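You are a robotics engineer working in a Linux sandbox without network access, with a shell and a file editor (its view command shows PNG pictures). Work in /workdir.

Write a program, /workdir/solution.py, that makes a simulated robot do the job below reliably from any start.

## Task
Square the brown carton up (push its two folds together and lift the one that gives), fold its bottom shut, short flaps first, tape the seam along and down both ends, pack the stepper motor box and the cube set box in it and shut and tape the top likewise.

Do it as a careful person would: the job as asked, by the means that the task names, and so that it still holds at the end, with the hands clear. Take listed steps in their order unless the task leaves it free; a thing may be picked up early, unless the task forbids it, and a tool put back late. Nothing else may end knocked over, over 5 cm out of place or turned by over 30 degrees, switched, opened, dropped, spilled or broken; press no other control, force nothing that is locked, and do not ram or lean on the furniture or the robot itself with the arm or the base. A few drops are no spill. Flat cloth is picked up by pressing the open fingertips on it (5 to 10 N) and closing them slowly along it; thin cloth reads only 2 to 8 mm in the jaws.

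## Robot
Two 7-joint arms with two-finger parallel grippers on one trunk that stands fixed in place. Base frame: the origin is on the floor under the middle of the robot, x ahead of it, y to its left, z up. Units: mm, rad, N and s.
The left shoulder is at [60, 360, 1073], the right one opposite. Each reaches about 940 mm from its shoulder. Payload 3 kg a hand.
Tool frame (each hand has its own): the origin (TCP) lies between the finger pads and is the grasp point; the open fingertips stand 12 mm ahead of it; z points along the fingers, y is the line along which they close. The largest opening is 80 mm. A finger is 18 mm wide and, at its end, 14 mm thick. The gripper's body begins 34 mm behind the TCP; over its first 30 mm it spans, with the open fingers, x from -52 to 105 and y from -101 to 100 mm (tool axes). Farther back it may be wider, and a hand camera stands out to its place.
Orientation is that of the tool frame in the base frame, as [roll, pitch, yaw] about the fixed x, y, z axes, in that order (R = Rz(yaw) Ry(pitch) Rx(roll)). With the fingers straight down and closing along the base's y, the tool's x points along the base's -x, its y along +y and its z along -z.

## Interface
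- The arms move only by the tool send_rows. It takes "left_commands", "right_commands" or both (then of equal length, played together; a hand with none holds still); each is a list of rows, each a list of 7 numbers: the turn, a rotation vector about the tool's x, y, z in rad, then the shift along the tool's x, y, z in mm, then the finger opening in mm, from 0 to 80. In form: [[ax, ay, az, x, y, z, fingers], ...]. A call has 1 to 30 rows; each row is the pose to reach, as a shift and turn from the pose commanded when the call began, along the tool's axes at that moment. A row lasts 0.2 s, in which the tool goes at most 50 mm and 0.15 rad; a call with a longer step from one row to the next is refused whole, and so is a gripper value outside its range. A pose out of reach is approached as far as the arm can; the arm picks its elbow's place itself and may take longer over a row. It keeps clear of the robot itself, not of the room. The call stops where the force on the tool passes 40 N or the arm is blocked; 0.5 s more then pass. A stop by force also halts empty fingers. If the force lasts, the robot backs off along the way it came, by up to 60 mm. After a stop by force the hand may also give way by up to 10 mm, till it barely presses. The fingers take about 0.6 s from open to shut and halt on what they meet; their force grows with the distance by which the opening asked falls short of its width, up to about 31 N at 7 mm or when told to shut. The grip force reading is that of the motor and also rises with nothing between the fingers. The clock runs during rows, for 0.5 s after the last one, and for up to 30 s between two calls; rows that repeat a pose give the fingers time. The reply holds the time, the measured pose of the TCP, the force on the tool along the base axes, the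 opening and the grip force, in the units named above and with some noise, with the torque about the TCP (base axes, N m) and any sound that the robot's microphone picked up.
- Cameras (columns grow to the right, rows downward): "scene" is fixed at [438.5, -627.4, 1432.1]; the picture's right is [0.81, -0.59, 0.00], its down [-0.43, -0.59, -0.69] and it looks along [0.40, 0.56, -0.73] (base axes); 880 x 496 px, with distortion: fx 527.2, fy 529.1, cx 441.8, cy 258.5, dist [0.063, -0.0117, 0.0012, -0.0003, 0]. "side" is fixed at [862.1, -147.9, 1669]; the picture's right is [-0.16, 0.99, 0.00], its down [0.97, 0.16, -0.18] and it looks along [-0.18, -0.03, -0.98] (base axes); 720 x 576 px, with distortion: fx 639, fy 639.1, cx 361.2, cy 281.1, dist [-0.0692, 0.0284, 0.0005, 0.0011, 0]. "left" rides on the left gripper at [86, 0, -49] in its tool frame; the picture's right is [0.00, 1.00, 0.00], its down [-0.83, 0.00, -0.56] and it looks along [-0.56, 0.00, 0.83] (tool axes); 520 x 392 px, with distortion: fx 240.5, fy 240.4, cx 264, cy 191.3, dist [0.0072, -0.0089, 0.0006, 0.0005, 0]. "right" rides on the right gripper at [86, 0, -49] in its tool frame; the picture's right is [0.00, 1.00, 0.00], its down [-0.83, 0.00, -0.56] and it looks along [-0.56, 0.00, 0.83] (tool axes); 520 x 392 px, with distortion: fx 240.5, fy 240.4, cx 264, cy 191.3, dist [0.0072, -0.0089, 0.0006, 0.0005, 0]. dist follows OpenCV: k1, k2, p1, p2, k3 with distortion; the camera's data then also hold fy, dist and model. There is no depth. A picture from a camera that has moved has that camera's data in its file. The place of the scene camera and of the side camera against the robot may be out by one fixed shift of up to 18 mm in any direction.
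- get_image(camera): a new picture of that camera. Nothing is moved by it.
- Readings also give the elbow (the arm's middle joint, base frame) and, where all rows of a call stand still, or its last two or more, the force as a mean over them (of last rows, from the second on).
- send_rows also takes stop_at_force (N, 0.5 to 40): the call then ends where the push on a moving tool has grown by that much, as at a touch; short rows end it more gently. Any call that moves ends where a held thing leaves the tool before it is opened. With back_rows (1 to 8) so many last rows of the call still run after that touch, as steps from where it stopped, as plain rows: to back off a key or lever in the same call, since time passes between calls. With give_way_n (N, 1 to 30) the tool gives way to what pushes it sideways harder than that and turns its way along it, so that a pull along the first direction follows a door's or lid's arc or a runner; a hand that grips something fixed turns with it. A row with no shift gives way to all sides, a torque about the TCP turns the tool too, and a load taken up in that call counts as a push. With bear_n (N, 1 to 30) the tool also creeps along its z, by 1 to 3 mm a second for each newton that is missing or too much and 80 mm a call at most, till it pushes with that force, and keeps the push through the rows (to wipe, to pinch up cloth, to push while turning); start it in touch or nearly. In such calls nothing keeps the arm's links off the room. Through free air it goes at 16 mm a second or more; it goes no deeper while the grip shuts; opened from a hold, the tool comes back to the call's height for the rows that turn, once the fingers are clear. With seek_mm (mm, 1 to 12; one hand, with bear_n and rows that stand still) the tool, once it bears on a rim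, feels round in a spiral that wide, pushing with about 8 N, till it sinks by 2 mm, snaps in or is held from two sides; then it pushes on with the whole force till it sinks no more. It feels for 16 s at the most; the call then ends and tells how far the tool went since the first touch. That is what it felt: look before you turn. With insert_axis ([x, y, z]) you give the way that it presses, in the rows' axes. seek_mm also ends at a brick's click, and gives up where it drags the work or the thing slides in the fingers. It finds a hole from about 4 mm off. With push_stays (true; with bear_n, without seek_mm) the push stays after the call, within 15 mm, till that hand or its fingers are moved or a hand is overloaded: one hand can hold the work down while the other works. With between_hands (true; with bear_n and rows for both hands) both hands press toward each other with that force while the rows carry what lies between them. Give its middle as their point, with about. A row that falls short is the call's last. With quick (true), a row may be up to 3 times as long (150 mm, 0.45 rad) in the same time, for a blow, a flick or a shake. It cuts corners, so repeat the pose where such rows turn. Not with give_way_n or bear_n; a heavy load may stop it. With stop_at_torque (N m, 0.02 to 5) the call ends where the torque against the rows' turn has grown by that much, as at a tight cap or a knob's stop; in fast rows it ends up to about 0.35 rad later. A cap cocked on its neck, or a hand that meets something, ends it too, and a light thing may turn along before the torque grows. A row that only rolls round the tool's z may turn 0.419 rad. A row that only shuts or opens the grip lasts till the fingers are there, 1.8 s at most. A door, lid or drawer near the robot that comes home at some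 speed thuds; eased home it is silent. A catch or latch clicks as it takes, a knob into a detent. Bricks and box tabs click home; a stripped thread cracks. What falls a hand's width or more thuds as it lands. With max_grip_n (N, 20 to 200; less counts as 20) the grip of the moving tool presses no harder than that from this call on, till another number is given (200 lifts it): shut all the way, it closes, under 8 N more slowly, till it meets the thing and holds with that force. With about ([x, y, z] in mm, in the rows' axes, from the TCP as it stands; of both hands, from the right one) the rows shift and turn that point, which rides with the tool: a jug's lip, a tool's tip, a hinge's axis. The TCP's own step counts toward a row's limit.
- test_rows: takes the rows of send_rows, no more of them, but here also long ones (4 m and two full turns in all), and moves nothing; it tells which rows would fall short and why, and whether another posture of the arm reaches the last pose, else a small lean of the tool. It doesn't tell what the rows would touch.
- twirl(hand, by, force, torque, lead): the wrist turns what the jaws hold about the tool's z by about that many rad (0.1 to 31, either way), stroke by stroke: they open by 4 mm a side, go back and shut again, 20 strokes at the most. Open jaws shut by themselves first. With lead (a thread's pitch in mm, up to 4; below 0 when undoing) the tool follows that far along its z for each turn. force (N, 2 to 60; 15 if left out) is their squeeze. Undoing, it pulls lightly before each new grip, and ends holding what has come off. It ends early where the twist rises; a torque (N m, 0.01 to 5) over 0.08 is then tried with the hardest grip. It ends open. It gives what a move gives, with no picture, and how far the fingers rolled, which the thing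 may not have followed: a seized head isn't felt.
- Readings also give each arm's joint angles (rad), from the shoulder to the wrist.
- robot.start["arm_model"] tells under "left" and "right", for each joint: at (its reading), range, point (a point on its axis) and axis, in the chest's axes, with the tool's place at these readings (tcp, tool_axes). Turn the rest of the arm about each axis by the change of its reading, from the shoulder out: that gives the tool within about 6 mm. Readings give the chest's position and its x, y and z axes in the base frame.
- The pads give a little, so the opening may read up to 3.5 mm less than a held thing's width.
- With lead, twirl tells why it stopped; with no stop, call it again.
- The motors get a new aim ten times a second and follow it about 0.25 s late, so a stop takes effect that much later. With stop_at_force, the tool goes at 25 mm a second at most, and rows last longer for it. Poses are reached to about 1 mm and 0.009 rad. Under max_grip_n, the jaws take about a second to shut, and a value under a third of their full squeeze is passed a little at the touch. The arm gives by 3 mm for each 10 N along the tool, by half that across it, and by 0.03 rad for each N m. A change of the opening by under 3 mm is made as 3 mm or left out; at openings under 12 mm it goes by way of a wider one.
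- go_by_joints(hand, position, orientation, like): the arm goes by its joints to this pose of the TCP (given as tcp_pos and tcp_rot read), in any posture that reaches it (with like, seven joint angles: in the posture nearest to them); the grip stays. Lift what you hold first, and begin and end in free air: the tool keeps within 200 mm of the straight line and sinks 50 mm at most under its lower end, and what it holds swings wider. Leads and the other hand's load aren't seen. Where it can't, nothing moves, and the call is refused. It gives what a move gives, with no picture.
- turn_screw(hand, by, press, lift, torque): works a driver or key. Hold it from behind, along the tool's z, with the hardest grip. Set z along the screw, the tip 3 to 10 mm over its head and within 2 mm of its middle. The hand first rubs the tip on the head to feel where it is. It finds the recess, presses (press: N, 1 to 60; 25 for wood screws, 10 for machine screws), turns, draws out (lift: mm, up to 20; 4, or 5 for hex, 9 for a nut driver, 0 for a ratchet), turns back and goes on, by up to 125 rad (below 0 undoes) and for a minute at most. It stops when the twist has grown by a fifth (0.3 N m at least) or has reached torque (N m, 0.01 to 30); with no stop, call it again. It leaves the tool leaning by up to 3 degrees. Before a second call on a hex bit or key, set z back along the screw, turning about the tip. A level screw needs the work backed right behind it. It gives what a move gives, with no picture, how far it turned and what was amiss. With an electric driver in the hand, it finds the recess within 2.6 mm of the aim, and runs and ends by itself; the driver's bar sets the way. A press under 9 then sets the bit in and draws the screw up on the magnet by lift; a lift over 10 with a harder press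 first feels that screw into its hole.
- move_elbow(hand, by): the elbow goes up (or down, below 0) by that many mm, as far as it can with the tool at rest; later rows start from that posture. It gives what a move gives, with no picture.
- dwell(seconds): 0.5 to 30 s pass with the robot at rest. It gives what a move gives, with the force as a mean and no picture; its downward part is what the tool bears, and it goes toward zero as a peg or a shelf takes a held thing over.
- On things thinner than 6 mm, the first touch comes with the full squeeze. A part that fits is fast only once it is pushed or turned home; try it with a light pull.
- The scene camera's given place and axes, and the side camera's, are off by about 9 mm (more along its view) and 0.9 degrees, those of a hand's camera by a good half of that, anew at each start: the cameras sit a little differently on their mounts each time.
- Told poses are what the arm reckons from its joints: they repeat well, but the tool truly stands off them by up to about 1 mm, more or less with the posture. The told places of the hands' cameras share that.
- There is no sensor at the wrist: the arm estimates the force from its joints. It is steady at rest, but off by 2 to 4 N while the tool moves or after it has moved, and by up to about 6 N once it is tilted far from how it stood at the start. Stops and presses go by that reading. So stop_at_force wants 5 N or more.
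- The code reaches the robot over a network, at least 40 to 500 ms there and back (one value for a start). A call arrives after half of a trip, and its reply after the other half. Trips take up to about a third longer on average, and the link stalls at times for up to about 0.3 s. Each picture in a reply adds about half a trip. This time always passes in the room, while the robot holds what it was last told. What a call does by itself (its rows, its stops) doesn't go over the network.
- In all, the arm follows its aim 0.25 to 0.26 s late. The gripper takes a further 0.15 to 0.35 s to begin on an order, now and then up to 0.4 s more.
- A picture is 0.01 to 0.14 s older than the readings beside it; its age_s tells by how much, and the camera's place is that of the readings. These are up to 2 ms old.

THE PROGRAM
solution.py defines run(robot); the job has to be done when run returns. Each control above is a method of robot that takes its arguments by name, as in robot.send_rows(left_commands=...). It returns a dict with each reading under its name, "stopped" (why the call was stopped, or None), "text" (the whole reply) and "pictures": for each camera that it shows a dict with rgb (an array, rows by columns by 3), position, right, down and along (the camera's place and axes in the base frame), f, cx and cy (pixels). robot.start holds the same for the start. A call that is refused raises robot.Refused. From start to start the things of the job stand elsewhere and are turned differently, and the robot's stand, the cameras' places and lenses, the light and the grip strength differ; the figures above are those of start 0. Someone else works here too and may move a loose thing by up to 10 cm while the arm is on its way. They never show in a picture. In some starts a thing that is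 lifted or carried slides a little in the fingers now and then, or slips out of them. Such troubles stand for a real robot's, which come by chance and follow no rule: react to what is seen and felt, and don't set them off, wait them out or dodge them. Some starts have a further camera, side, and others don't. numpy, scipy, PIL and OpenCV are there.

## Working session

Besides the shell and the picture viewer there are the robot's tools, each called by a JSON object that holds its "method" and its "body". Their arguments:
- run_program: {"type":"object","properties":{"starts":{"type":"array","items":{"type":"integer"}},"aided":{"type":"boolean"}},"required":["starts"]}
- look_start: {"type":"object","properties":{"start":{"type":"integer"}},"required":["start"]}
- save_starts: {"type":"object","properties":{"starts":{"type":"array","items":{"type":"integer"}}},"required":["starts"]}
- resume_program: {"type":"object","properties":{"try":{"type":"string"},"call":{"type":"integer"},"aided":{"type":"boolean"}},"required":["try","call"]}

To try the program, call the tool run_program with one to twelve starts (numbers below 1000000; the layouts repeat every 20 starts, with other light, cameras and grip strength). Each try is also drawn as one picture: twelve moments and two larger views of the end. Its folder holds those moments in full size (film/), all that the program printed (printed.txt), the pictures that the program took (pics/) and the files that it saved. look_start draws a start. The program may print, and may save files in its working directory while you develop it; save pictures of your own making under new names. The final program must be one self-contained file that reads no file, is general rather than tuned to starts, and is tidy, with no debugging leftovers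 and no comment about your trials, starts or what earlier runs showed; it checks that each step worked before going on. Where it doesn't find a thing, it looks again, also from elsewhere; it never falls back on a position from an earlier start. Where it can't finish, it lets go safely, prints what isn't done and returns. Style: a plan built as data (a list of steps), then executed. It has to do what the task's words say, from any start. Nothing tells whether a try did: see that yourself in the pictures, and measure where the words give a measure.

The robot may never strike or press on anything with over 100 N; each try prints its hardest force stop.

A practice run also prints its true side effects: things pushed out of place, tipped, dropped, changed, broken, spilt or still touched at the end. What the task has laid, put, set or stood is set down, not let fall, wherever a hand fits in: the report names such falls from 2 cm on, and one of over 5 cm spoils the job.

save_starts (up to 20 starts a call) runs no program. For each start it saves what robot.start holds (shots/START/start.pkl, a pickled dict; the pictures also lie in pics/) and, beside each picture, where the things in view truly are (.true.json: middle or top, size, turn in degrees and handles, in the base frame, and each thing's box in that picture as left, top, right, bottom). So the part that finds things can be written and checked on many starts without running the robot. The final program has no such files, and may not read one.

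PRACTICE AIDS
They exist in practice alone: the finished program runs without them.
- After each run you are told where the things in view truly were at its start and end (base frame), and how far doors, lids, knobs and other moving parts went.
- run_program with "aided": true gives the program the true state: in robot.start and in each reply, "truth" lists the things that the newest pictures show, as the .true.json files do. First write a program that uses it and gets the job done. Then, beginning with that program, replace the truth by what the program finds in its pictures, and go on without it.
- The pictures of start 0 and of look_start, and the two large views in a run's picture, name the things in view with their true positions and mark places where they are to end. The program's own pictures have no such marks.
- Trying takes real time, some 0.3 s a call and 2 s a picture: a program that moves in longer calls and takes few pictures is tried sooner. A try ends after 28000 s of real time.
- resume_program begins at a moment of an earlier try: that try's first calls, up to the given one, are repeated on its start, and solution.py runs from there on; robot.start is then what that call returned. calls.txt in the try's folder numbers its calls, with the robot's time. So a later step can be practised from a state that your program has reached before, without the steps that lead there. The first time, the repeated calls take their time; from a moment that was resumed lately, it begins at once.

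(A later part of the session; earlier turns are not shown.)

```bash
cd /workdir && ls && cp solution.py /tmp/solution_dev057.py && cp solution_052.py solution.py && diff -r fin fin_v6; wc solution.py; ls runs | tail -30
```

```text
__pycache__
b.py
crop.py
dev
dry.py
exp
fin
fin_old
fin_v2
fin_v3
fin_v3b
fin_v4
fin_v5
fin_v6
good_v1.py
gs.sh
lg.sh
loc.py
mk.sh
mkst.py
mont.py
pics
runs
shots
solution.py
solution_052.py
src
start0
tmp
vis.py
diff -r fin/j_tape.py fin_v6/j_tape.py
8d7
< FAR_LEAN = 14                                       # at the far end, where the gun's weight then helps the jaws press
125,126c124,125
<     far = END - min(roller.press((-1, 0), 7, *[(END, z, FAR_LEAN) for z in (-TAIL, -26, -3)]), 8.5)
<     roller.go(*[(far - inward, z, FAR_LEAN) for inward, z in ((0, 4), (1, 8), (2, 11), (4, 13), (7, 14.5), (10, 22))])
---
>     far = END - min(roller.press((-1, 0), 8, *[(END, z, 0) for z in (-TAIL, -26, -3)]), 8.5)
>     roller.go(*[(far - inward, z, 0) for inward, z in ((0, 4), (1, 8), (2, 11), (4, 13), (7, 14.5), (10, 22))])
 1804 11070 85666 solution.py
050_start52
051_start18
051_start40
051_start45
051_start49
052_start53
052_start54
052_start55
052_start56
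052_start57
052_start58
052_start59
052_start60
052_start61
052_start62
052_start63
052_start64
053_start65
053_start66
053_start67
053_start68
053_start69
053_start70
053_start71
053_start72
054_start65
054_start70
055_start65
056_start65
057_start65
```

```bash
cd /workdir && cat fin_v6/j_tape* 
```

```text
# ---------------------------------------------------------------- taping, in the frame of the carton's mouth
# The roller runs up the far end, toward the robot along the seam and down the near end.

ROLLER_RADIUS = 12.0
END = LENGTH / 2 + BOARD + ROLLER_RADIUS            # x of the roller against the far end
TOP = BOARD / 2 + ROLLER_RADIUS                     # its z on the shut flaps
TAIL = 50                                           # how far the tape goes down each end
BESIDE = -190                                       # y of the gun where it passes the carton


def roller_at(job, x, z, lean, y=0):
    """The tool pose that has the roller here, with the handle leant toward the robot from upright."""
    s, c = sin_cos(lean)
    rotation = facing(-Y, X * s - Z * c)
    return job.carton.mouth() @ pose([x, y, z] - rotation @ ROLLER, rotation) @ job.gun_hold


def roller_place(job):
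    """Where the roller now is."""
    return carry(np.linalg.inv(job.carton.mouth()) @ job.arms.at('right') @ np.linalg.inv(job.gun_hold), ROLLER)


def beside_carton(job, z):
    """The gun upright on the carton's right, well in from the bench's edge."""
    return roller_at(job, np.clip(job.near_edge - 510, 30, 90), z, 0, BESIDE)


def on_seam(x, z, y=0):
    """The left fingers on both long flaps."""
    return fingertip([x, y, z], leaning(-X, 25), 1)


def beside_seam(x, z, y=58):
    """The left fingers on the carton's left edge, clear of the gun."""
    return fingertip([x, y, z], leaning(Y, 40), 1)


def at_gun_place(job):
    """The tool with the gun in its place; if that has pivoted in the jaws, the bench turns it back."""
    return pose((job.gun @ job.gun_hold)[:3, 3], (job.gun @ GUN_GRIP)[:3, :3])


def gun_way(job):
    """Low over the bench from the gun's place, back from what stands behind it, to upright beside the carton."""
    grip = at_gun_place(job)
    x, y, _ = (job.gun @ GUN_GRIP)[:3, 3]
    back = moved(grip, [max(job.near_edge + 100, 660) - x, min(job.carton.y - 370 - y, 0), 0])
    return [gun_over_bench(job, T, job.gun_hold, 25)
            for T in [grip, back] + line('right', back, beside_carton(job, 0), 8)]


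def check_hold(job, firm=False):
    """Allow for how the gun has turned and slid in the jaws since it was taken; to tape, it must be firm in them."""
    if job.arms.opening('right') < 15:
        raise Trouble('the tape gun is not in the jaws')
    shift = job.handle_taken @ np.linalg.inv(held_handle(job.view('right')))
    job.gun_hold = GUN_GRIP @ shift
    if firm and np.linalg.norm(shift[:3, 3]) > 7:
        raise Trouble('the tape gun has slid in the jaws')


def take_gun(job):
    grip_gun(job, GUN_GRIP)
    job.gun_hold, job.handle_taken = GUN_GRIP, held_handle(job.view('right'))
    job.arms.move(right=gun_way(job), step=25, spin=7)


def put_gun_back(job):
    """From anywhere on its way, or beside the carton."""
    check_hold(job)
    way = gun_way(job)
    nearest = min(range(len(way)), key=lambda k: np.linalg.norm((way[k] - job.arms.aim['right']) @ [100, 100, 100, 1]))
    job.arms.move(right=way[nearest::-1], step=25, spin=7)
    check_hold(job)
    release_gun(job, job.gun, at_gun_place(job))


def take_gun_away(job):
    """From wherever the taping was broken off: off the face that the roller is at, and aside."""
    job.rest('left')
    check_hold(job)
    x, y, z = roller_place(job)
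    if y > BESIDE + 30:
        x, z, lean = (END + 20, z + 10, 0) if x > END - 20 else (-END - 30, z + 10, 25) if x < 10 - END else (x, 70, 0)
        job.arms.move(step=15, right=[roller_at(job, x, z, lean, y), roller_at(job, x, z, lean, min(y, -125)),
                                      beside_carton(job, z)])
    put_gun_back(job)


class Roller:
    """Moves the roller through points (x, z, lean) over the seam.

    The arm gives a little, so how far the roller stays behind its aim tells how hard it presses."""

    def __init__(self, job, start):
        self.job, self.aims = job, [np.array(start)]

    def go(self, *points, step=4, spin=4):
        """Returns by how much, in x and z, the roller is off the last point."""
        job, aims, first = self.job, self.aims, len(self.aims)
        for point in points:
            aims.extend(np.linspace(aims[-1], point, 2 + int(abs(point[2] - aims[-1][2]) / 6))[1:])
        job.arms.move(right=[roller_at(job, *aim) for aim in aims[first:]], step=step, spin=spin, settle=2)
        return roller_place(job)[::2] - aims[-1][:2]

    def press(self, way, lag, *points):
        """Roll along a face, aiming as far into it, this way, as it takes to lag so much; returns that depth."""
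        way, depth = np.array([*way, 0]), 0
        check_hold(self.job, firm=True)
        free = self.go(points[0] - 11 * way, step=10)
        for point in points:
            while (missing := lag - (free - self.go(point + depth * way)) @ way[:2]) > 0.5 and depth < 17:
                depth += min(1.2 * missing, 4)
            if lag - missing < 2:
                raise Trouble('the roller does not bear on the carton')
        return depth


def run_tape(job):
    """Lay one strip and cut it; tell whether it was heard to part."""
    arms, mouth, roller = job.arms, job.carton.mouth(), Roller(job, (END + 20, -TAIL, 0))
    check_hold(job, firm=True)
    arms.move(right=[roller_at(job, END + 20, -TAIL, 0, y) for y in (-115, 0)], step=20)
    far = END - min(roller.press((-1, 0), 8, *[(END, z, 0) for z in (-TAIL, -26, -3)]), 8.5)
    roller.go(*[(far - inward, z, 0) for inward, z in ((0, 4), (1, 8), (2, 11), (4, 13), (7, 14.5), (10, 22))])
    top = TOP - roller.press((0, -1), 3.2, (END - 20, TOP, 5))
    roller.go((60, top, 10), (10, top, 10), step=5)
    arms.move(left=[mouth @ on_seam(-75, 8), mouth @ on_seam(-85, 40, 10)], step=10)
    arms.move(left=[mouth @ beside_seam(*p) for p in ((-60, 60, 100), (0, 30, 70), (0, 8))],
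              step=25, grips={'left': 80})
    arms.move(left=mouth @ beside_seam(0, -8), step=3, settle=2)
    roller.go((-100, top, 10), (-104, top, 10), (-END - 8, TOP + 4, 10), step=5)
    roller.go((-END - 12, TOP, 88), step=20, spin=6)
    near = roller.press((1, 0), 3.4, *[(-END, z, 88) for z in (-6, -28, -TAIL)]) - END
    arms.sounds.clear()
    for lean in (55, 35, 25):
        roller.go((near - 2, -TAIL, lean), step=12)
        if 'snap' in arms.sounds:
            break
    roller.go((-END - 30, -TAIL, lean), step=10)
    arms.move(left=mouth @ beside_seam(0, 12), step=8)
    arms.move(left=mouth @ beside_seam(0, 110, 200), step=25,
              right=[roller_at(job, -END - 30, -TAIL, 25, -135), beside_carton(job, -TAIL)])
    return 'snap' in arms.sounds


def tape(job):
    """Hold the long flaps shut, tape the seam and both ends, and put the gun down."""
    centre_carton(job, 3.5, 2.5)        # less askew, or the right wrist runs out of play at the near end
    arms, mouth = job.arms, job.carton.mouth()
    job.come_to_carton({'left': 46}, left=mouth @ on_seam(-75, 75))
    arms.move(left=mouth @ on_seam(-75, 10), step=8)
    arms.move(left=mouth @ on_seam(-75, -3), step=4, settle=2)
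    take_gun(job)
    if not run_tape(job):
        raise Trouble('the tape has not been cut')
    attempt('putting the gun down', put_gun_back, job)


def check_tape(job):
    job.check_carton('the tape does not cover the seam and both ends', flaps=(90, 90, 90, 90),
                     good=lambda carton: min(carton.flaps[::2]) > 76 and min(tape_shown(carton, job.views)) > 0.85)
```

```bash
cd /workdir && cat tmp/t1.py; for s in 66 67 68 69 71 72; do echo == $s; ls runs/053_start$s; cat runs/053_start$s/printed.txt; ls runs/053_start$s/pics/*.png | sed 's/.*\///; s/.png//' | tr '\n' ' '; echo; done
```

```text
exec(open('/workdir/dev/off.py').read())
def wall(v,c,sgn):
    m=c.mouth(); ys=np.arange(-70,70,.66); zs=np.arange(10,-100,-.66)
    P=np.stack(np.broadcast_arrays(np.full((len(zs),1),103.3*sgn),ys[None],zs[:,None]),-1)
    px=v.project(carry(m,P)); im=cv2.remap(v.rgb,px[...,0].astype('f4'),px[...,1].astype('f4'),cv2.INTER_CUBIC)
    im=np.clip((im.astype(float)-im.mean())*2.2+128,0,255).astype('u1')
    for z in range(0,-100,-20): cv2.line(im,(0,int((10-z)*1.5)),(12,int((10-z)*1.5)),(255,255,0),1)
    return im
ims=[]
for a in sys.argv[1:]:
    s,n=a.split(':'); n=int(n); r=Run(s)
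    k,e=[(k,e) for m,k,e in r.log['finds'] if m==n][0]; e=Carton(*[tuple(x) if isinstance(x,list) else x for x in e]); vs=[r.view(i) for i in range(n-k+1,n+1)]
    c=find_carton(vs,e); im=np.hstack([wall(vs[-1],c,1),wall(vs[0],c,-1)]); cv2.putText(im,a[9:]+' %.1f %.1f %.1f'%tuple(tape_shown(c,vs)),(20,160),0,.5,(0,0,255)); ims.append(im)
grid('/workdir/tmp/m.png',ims,4)
== 66
calls.txt
film
film.png
pics
printed.txt
solution.py
Trouble (move the boxes out of the way): the stepper motor box is not where it was.
The carton is packed, shut and taped.
000_left 000_right 000_scene 000_side 003_left 004_right 008_left 009_right 012_left 013_right 017_left 018_right 021_left 022_right 026_left 027_right 035_left 038_left 048_left 061_left 072_left 081_left 082_right 086_left 089_left 095_left 108_left 115_left 116_right 120_right 127_left 128_right 132_right 139_left 140_right 146_left 147_right 169_left 170_right 177_right 188_left 189_right 195_left 196_right 201_left 202_right 208_left 209_right 218_left 219_right 224_left 225_right 236_left 237_right 243_right 251_left 252_right 263_left 264_right 267_left 271_right 275_right 279_right 281_right 293_right 305_right 319_right 323_right 335_right 342_left 343_right 349_left 350_right 362_left 363_right 365_left 366_right 378_left 379_right 384_left 385_right 391_left 392_right 398_left 401_left 406_left 418_left 424_left 427_left 432_left 444_left 450_left 451_right 458_left 459_right 464_left 468_right 475_left 485_left 486_right 492_right 498_left 499_right 510_left 511_right 513_left 518_right 522_right 525_right 527_right 541_right 552_right 564_right 568_right 579_right 585_left 586_right 
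== 67
calls.txt
film
film.png
pics
printed.txt
solution.py
Trouble (pack the cube set box): the cube set box is not where it was.
The carton is packed, shut and taped.
000_left 000_right 000_scene 000_side 003_left 004_right 008_left 009_right 012_left 013_right 017_left 018_right 021_left 022_right 026_left 027_right 035_left 038_left 044_left 057_left 063_left 076_left 083_left 085_right 089_right 096_left 097_right 103_left 104_right 127_left 128_right 135_right 145_left 146_right 152_left 153_right 159_left 160_right 166_left 167_right 176_left 177_right 183_left 184_right 194_left 195_right 201_right 209_left 210_right 222_left 223_right 225_left 230_right 234_right 237_right 239_right 255_right 267_right 283_right 286_right 298_right 305_left 306_right 313_left 314_right 325_left 326_right 329_left 330_right 341_left 342_right 348_left 349_right 354_left 355_right 361_left 365_left 370_left 381_left 388_left 391_left 396_left 403_left 404_right 408_left 411_left 416_left 428_left 433_left 434_right 441_left 442_right 448_left 451_right 458_left 468_left 469_right 475_right 481_left 482_right 494_left 495_right 497_left 501_right 505_right 508_right 510_right 524_right 534_right 548_right 551_right 562_right 568_left 569_right 
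== 68
calls.txt
film
film.png
pics
printed.txt
solution.py
The carton is packed, shut and taped.
000_left 000_right 000_scene 000_side 003_left 004_right 008_left 009_right 012_left 013_right 017_left 018_right 021_left 022_right 026_left 027_right 035_left 038_left 044_left 057_left 065_left 080_left 087_left 088_right 093_right 102_left 103_right 107_right 114_left 115_right 121_left 122_right 143_left 144_right 152_right 162_left 163_right 169_left 170_right 176_left 177_right 183_left 184_right 193_left 194_right 199_left 200_right 211_left 212_right 218_right 226_left 227_right 239_left 240_right 242_left 246_right 251_right 254_right 256_right 268_right 279_right 293_right 296_right 308_right 315_left 316_right 323_left 324_right 336_left 337_right 339_left 340_right 351_left 352_right 358_left 359_right 364_left 365_right 371_left 375_left 380_left 392_left 399_left 402_left 407_left 419_left 424_left 425_right 433_left 434_right 439_left 442_right 449_left 459_left 460_right 466_right 473_left 474_right 485_left 486_right 488_left 492_right 496_right 499_right 502_right 511_right 521_right 534_right 537_right 548_right 555_left 556_right 
== 69
calls.txt
film
film.png
pics
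printed.txt
solution.py
Trouble (tape the bottom): stopped in row 17 (right hand): the held thing left the tool.
Trouble (putting the gun down): stopped in row 11 (right hand): the held thing left the tool.
The carton is packed, shut and taped.
000_left 000_right 000_scene 000_side 003_left 004_right 008_left 009_right 012_left 013_right 017_left 018_right 022_left 023_right 026_left 027_right 035_left 038_left 045_left 058_left 066_left 079_left 086_left 087_right 092_right 099_left 100_right 105_right 112_left 113_right 119_left 120_right 142_left 143_right 150_right 160_left 161_right 167_left 168_right 174_left 175_right 181_left 182_right 191_left 192_right 198_left 199_right 209_left 210_right 216_right 224_left 225_right 237_left 238_right 240_left 245_right 249_right 259_left 260_right 263_right 269_right 281_right 287_left 292_right 296_right 299_right 301_right 311_right 322_right 339_right 348_right 351_right 378_right 382_right 389_right 401_right 409_left 410_right 416_left 417_right 429_left 430_right 432_left 433_right 444_left 445_right 451_left 452_right 457_left 458_right 464_left 467_left 473_left 485_left 491_left 495_left 500_left 511_left 517_left 518_right 525_left 526_right 531_left 534_right 542_left 551_left 552_right 559_right 565_left 569_right 573_right 576_right 578_right 588_right 599_right 611_right 615_right 626_right 632_left 633_right 
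== 71
calls.txt
film
film.png
pics
printed.txt
solution.py
Trouble (pack the stepper motor box): stopped in row 8 (left hand): the held thing left the tool.
Trouble (pack the stepper motor box): stopped in row 4 (left hand): the held thing left the tool.
The carton is packed, shut and taped.
000_left 000_right 000_scene 000_side 003_left 004_right 008_left 009_right 012_left 013_right 017_left 018_right 021_left 022_right 026_left 027_right 035_left 038_left 045_left 058_left 064_left 077_left 084_left 085_right 089_right 097_left 098_right 104_left 105_right 129_left 130_right 137_right 147_left 148_right 154_left 155_right 161_left 162_right 168_left 169_right 178_left 179_right 185_left 186_right 196_left 197_right 203_right 211_left 212_right 224_left 225_right 227_left 232_right 236_right 239_right 241_right 252_right 263_right 278_right 282_right 294_right 301_left 302_right 309_left 310_right 321_left 322_right 325_left 326_right 337_left 338_right 344_left 345_right 350_left 351_right 357_left 361_left 366_left 377_left 378_right 381_left 385_left 390_left 402_left 403_right 407_left 410_left 415_left 428_left 434_left 437_left 442_left 454_left 459_left 460_right 468_left 469_right 474_left 477_right 484_left 494_left 495_right 501_right 507_left 508_right 520_left 521_right 523_left 527_right 531_right 534_right 536_right 553_right 564_right 576_right 579_right 590_right 597_left 598_right 
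== 72
calls.txt
film
film.png
pics
printed.txt
solution.py
Trouble (move the boxes out of the way): the stepper motor box is not where it was.
The carton is packed, shut and taped.
000_left 000_right 000_scene 000_side 003_left 004_right 008_left 009_right 012_left 013_right 017_left 018_right 021_left 022_right 026_left 027_right 035_right 038_left 047_right 056_left 057_right 060_right 064_left 072_left 080_left 086_left 099_left 110_left 117_left 123_left 135_left 142_left 143_right 147_right 154_left 155_right 161_left 162_right 183_left 184_right 191_right 201_left 202_right 208_left 209_right 215_left 216_right 222_left 223_right 232_left 233_right 238_left 239_right 250_left 251_right 257_right 265_left 269_right 273_right 277_right 279_right 291_right 303_right 316_right 320_right 331_right 339_left 340_right 346_left 347_right 359_left 360_right 362_left 363_right 375_left 376_right 381_left 382_right 388_left 389_right 395_left 398_left 403_left 415_left 421_left 424_left 429_left 441_left 447_left 448_right 455_left 456_right 461_left 465_right 472_left 482_left 483_right 489_right 495_left 496_right 507_left 508_right 510_left 515_right 519_right 522_right 524_right 538_right 549_right 563_right 566_right 577_right 583_left 584_right 
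```

```bash
cd /workdir && python - <<'E'
import cv2, numpy as np
L={66:(342,343,585,586),67:(305,306,568,569),68:(315,316,555,556),69:(409,410,632,633),71:(301,302,597,598),72:(339,340,583,584)}
for name,ss in (('a',(66,67,68)),('b',(69,71,72))):
    rows=[]
    for s in ss:
        ims=[]
        for t,c in zip(L[s],('left','right','left','right')):
            im=cv2.imread(f'runs/053_start{s}/pics/{t:03d}_{c}.png'); cv2.putText(im,f'{s} {t} {c}',(5,20),0,.7,(0,0,255),2); ims.append(im)
        rows.append(np.hstack(ims))
    cv2.imwrite(f'tmp/v_{name}.png',np.vstack(rows))
E
```

```text
(no output)
```

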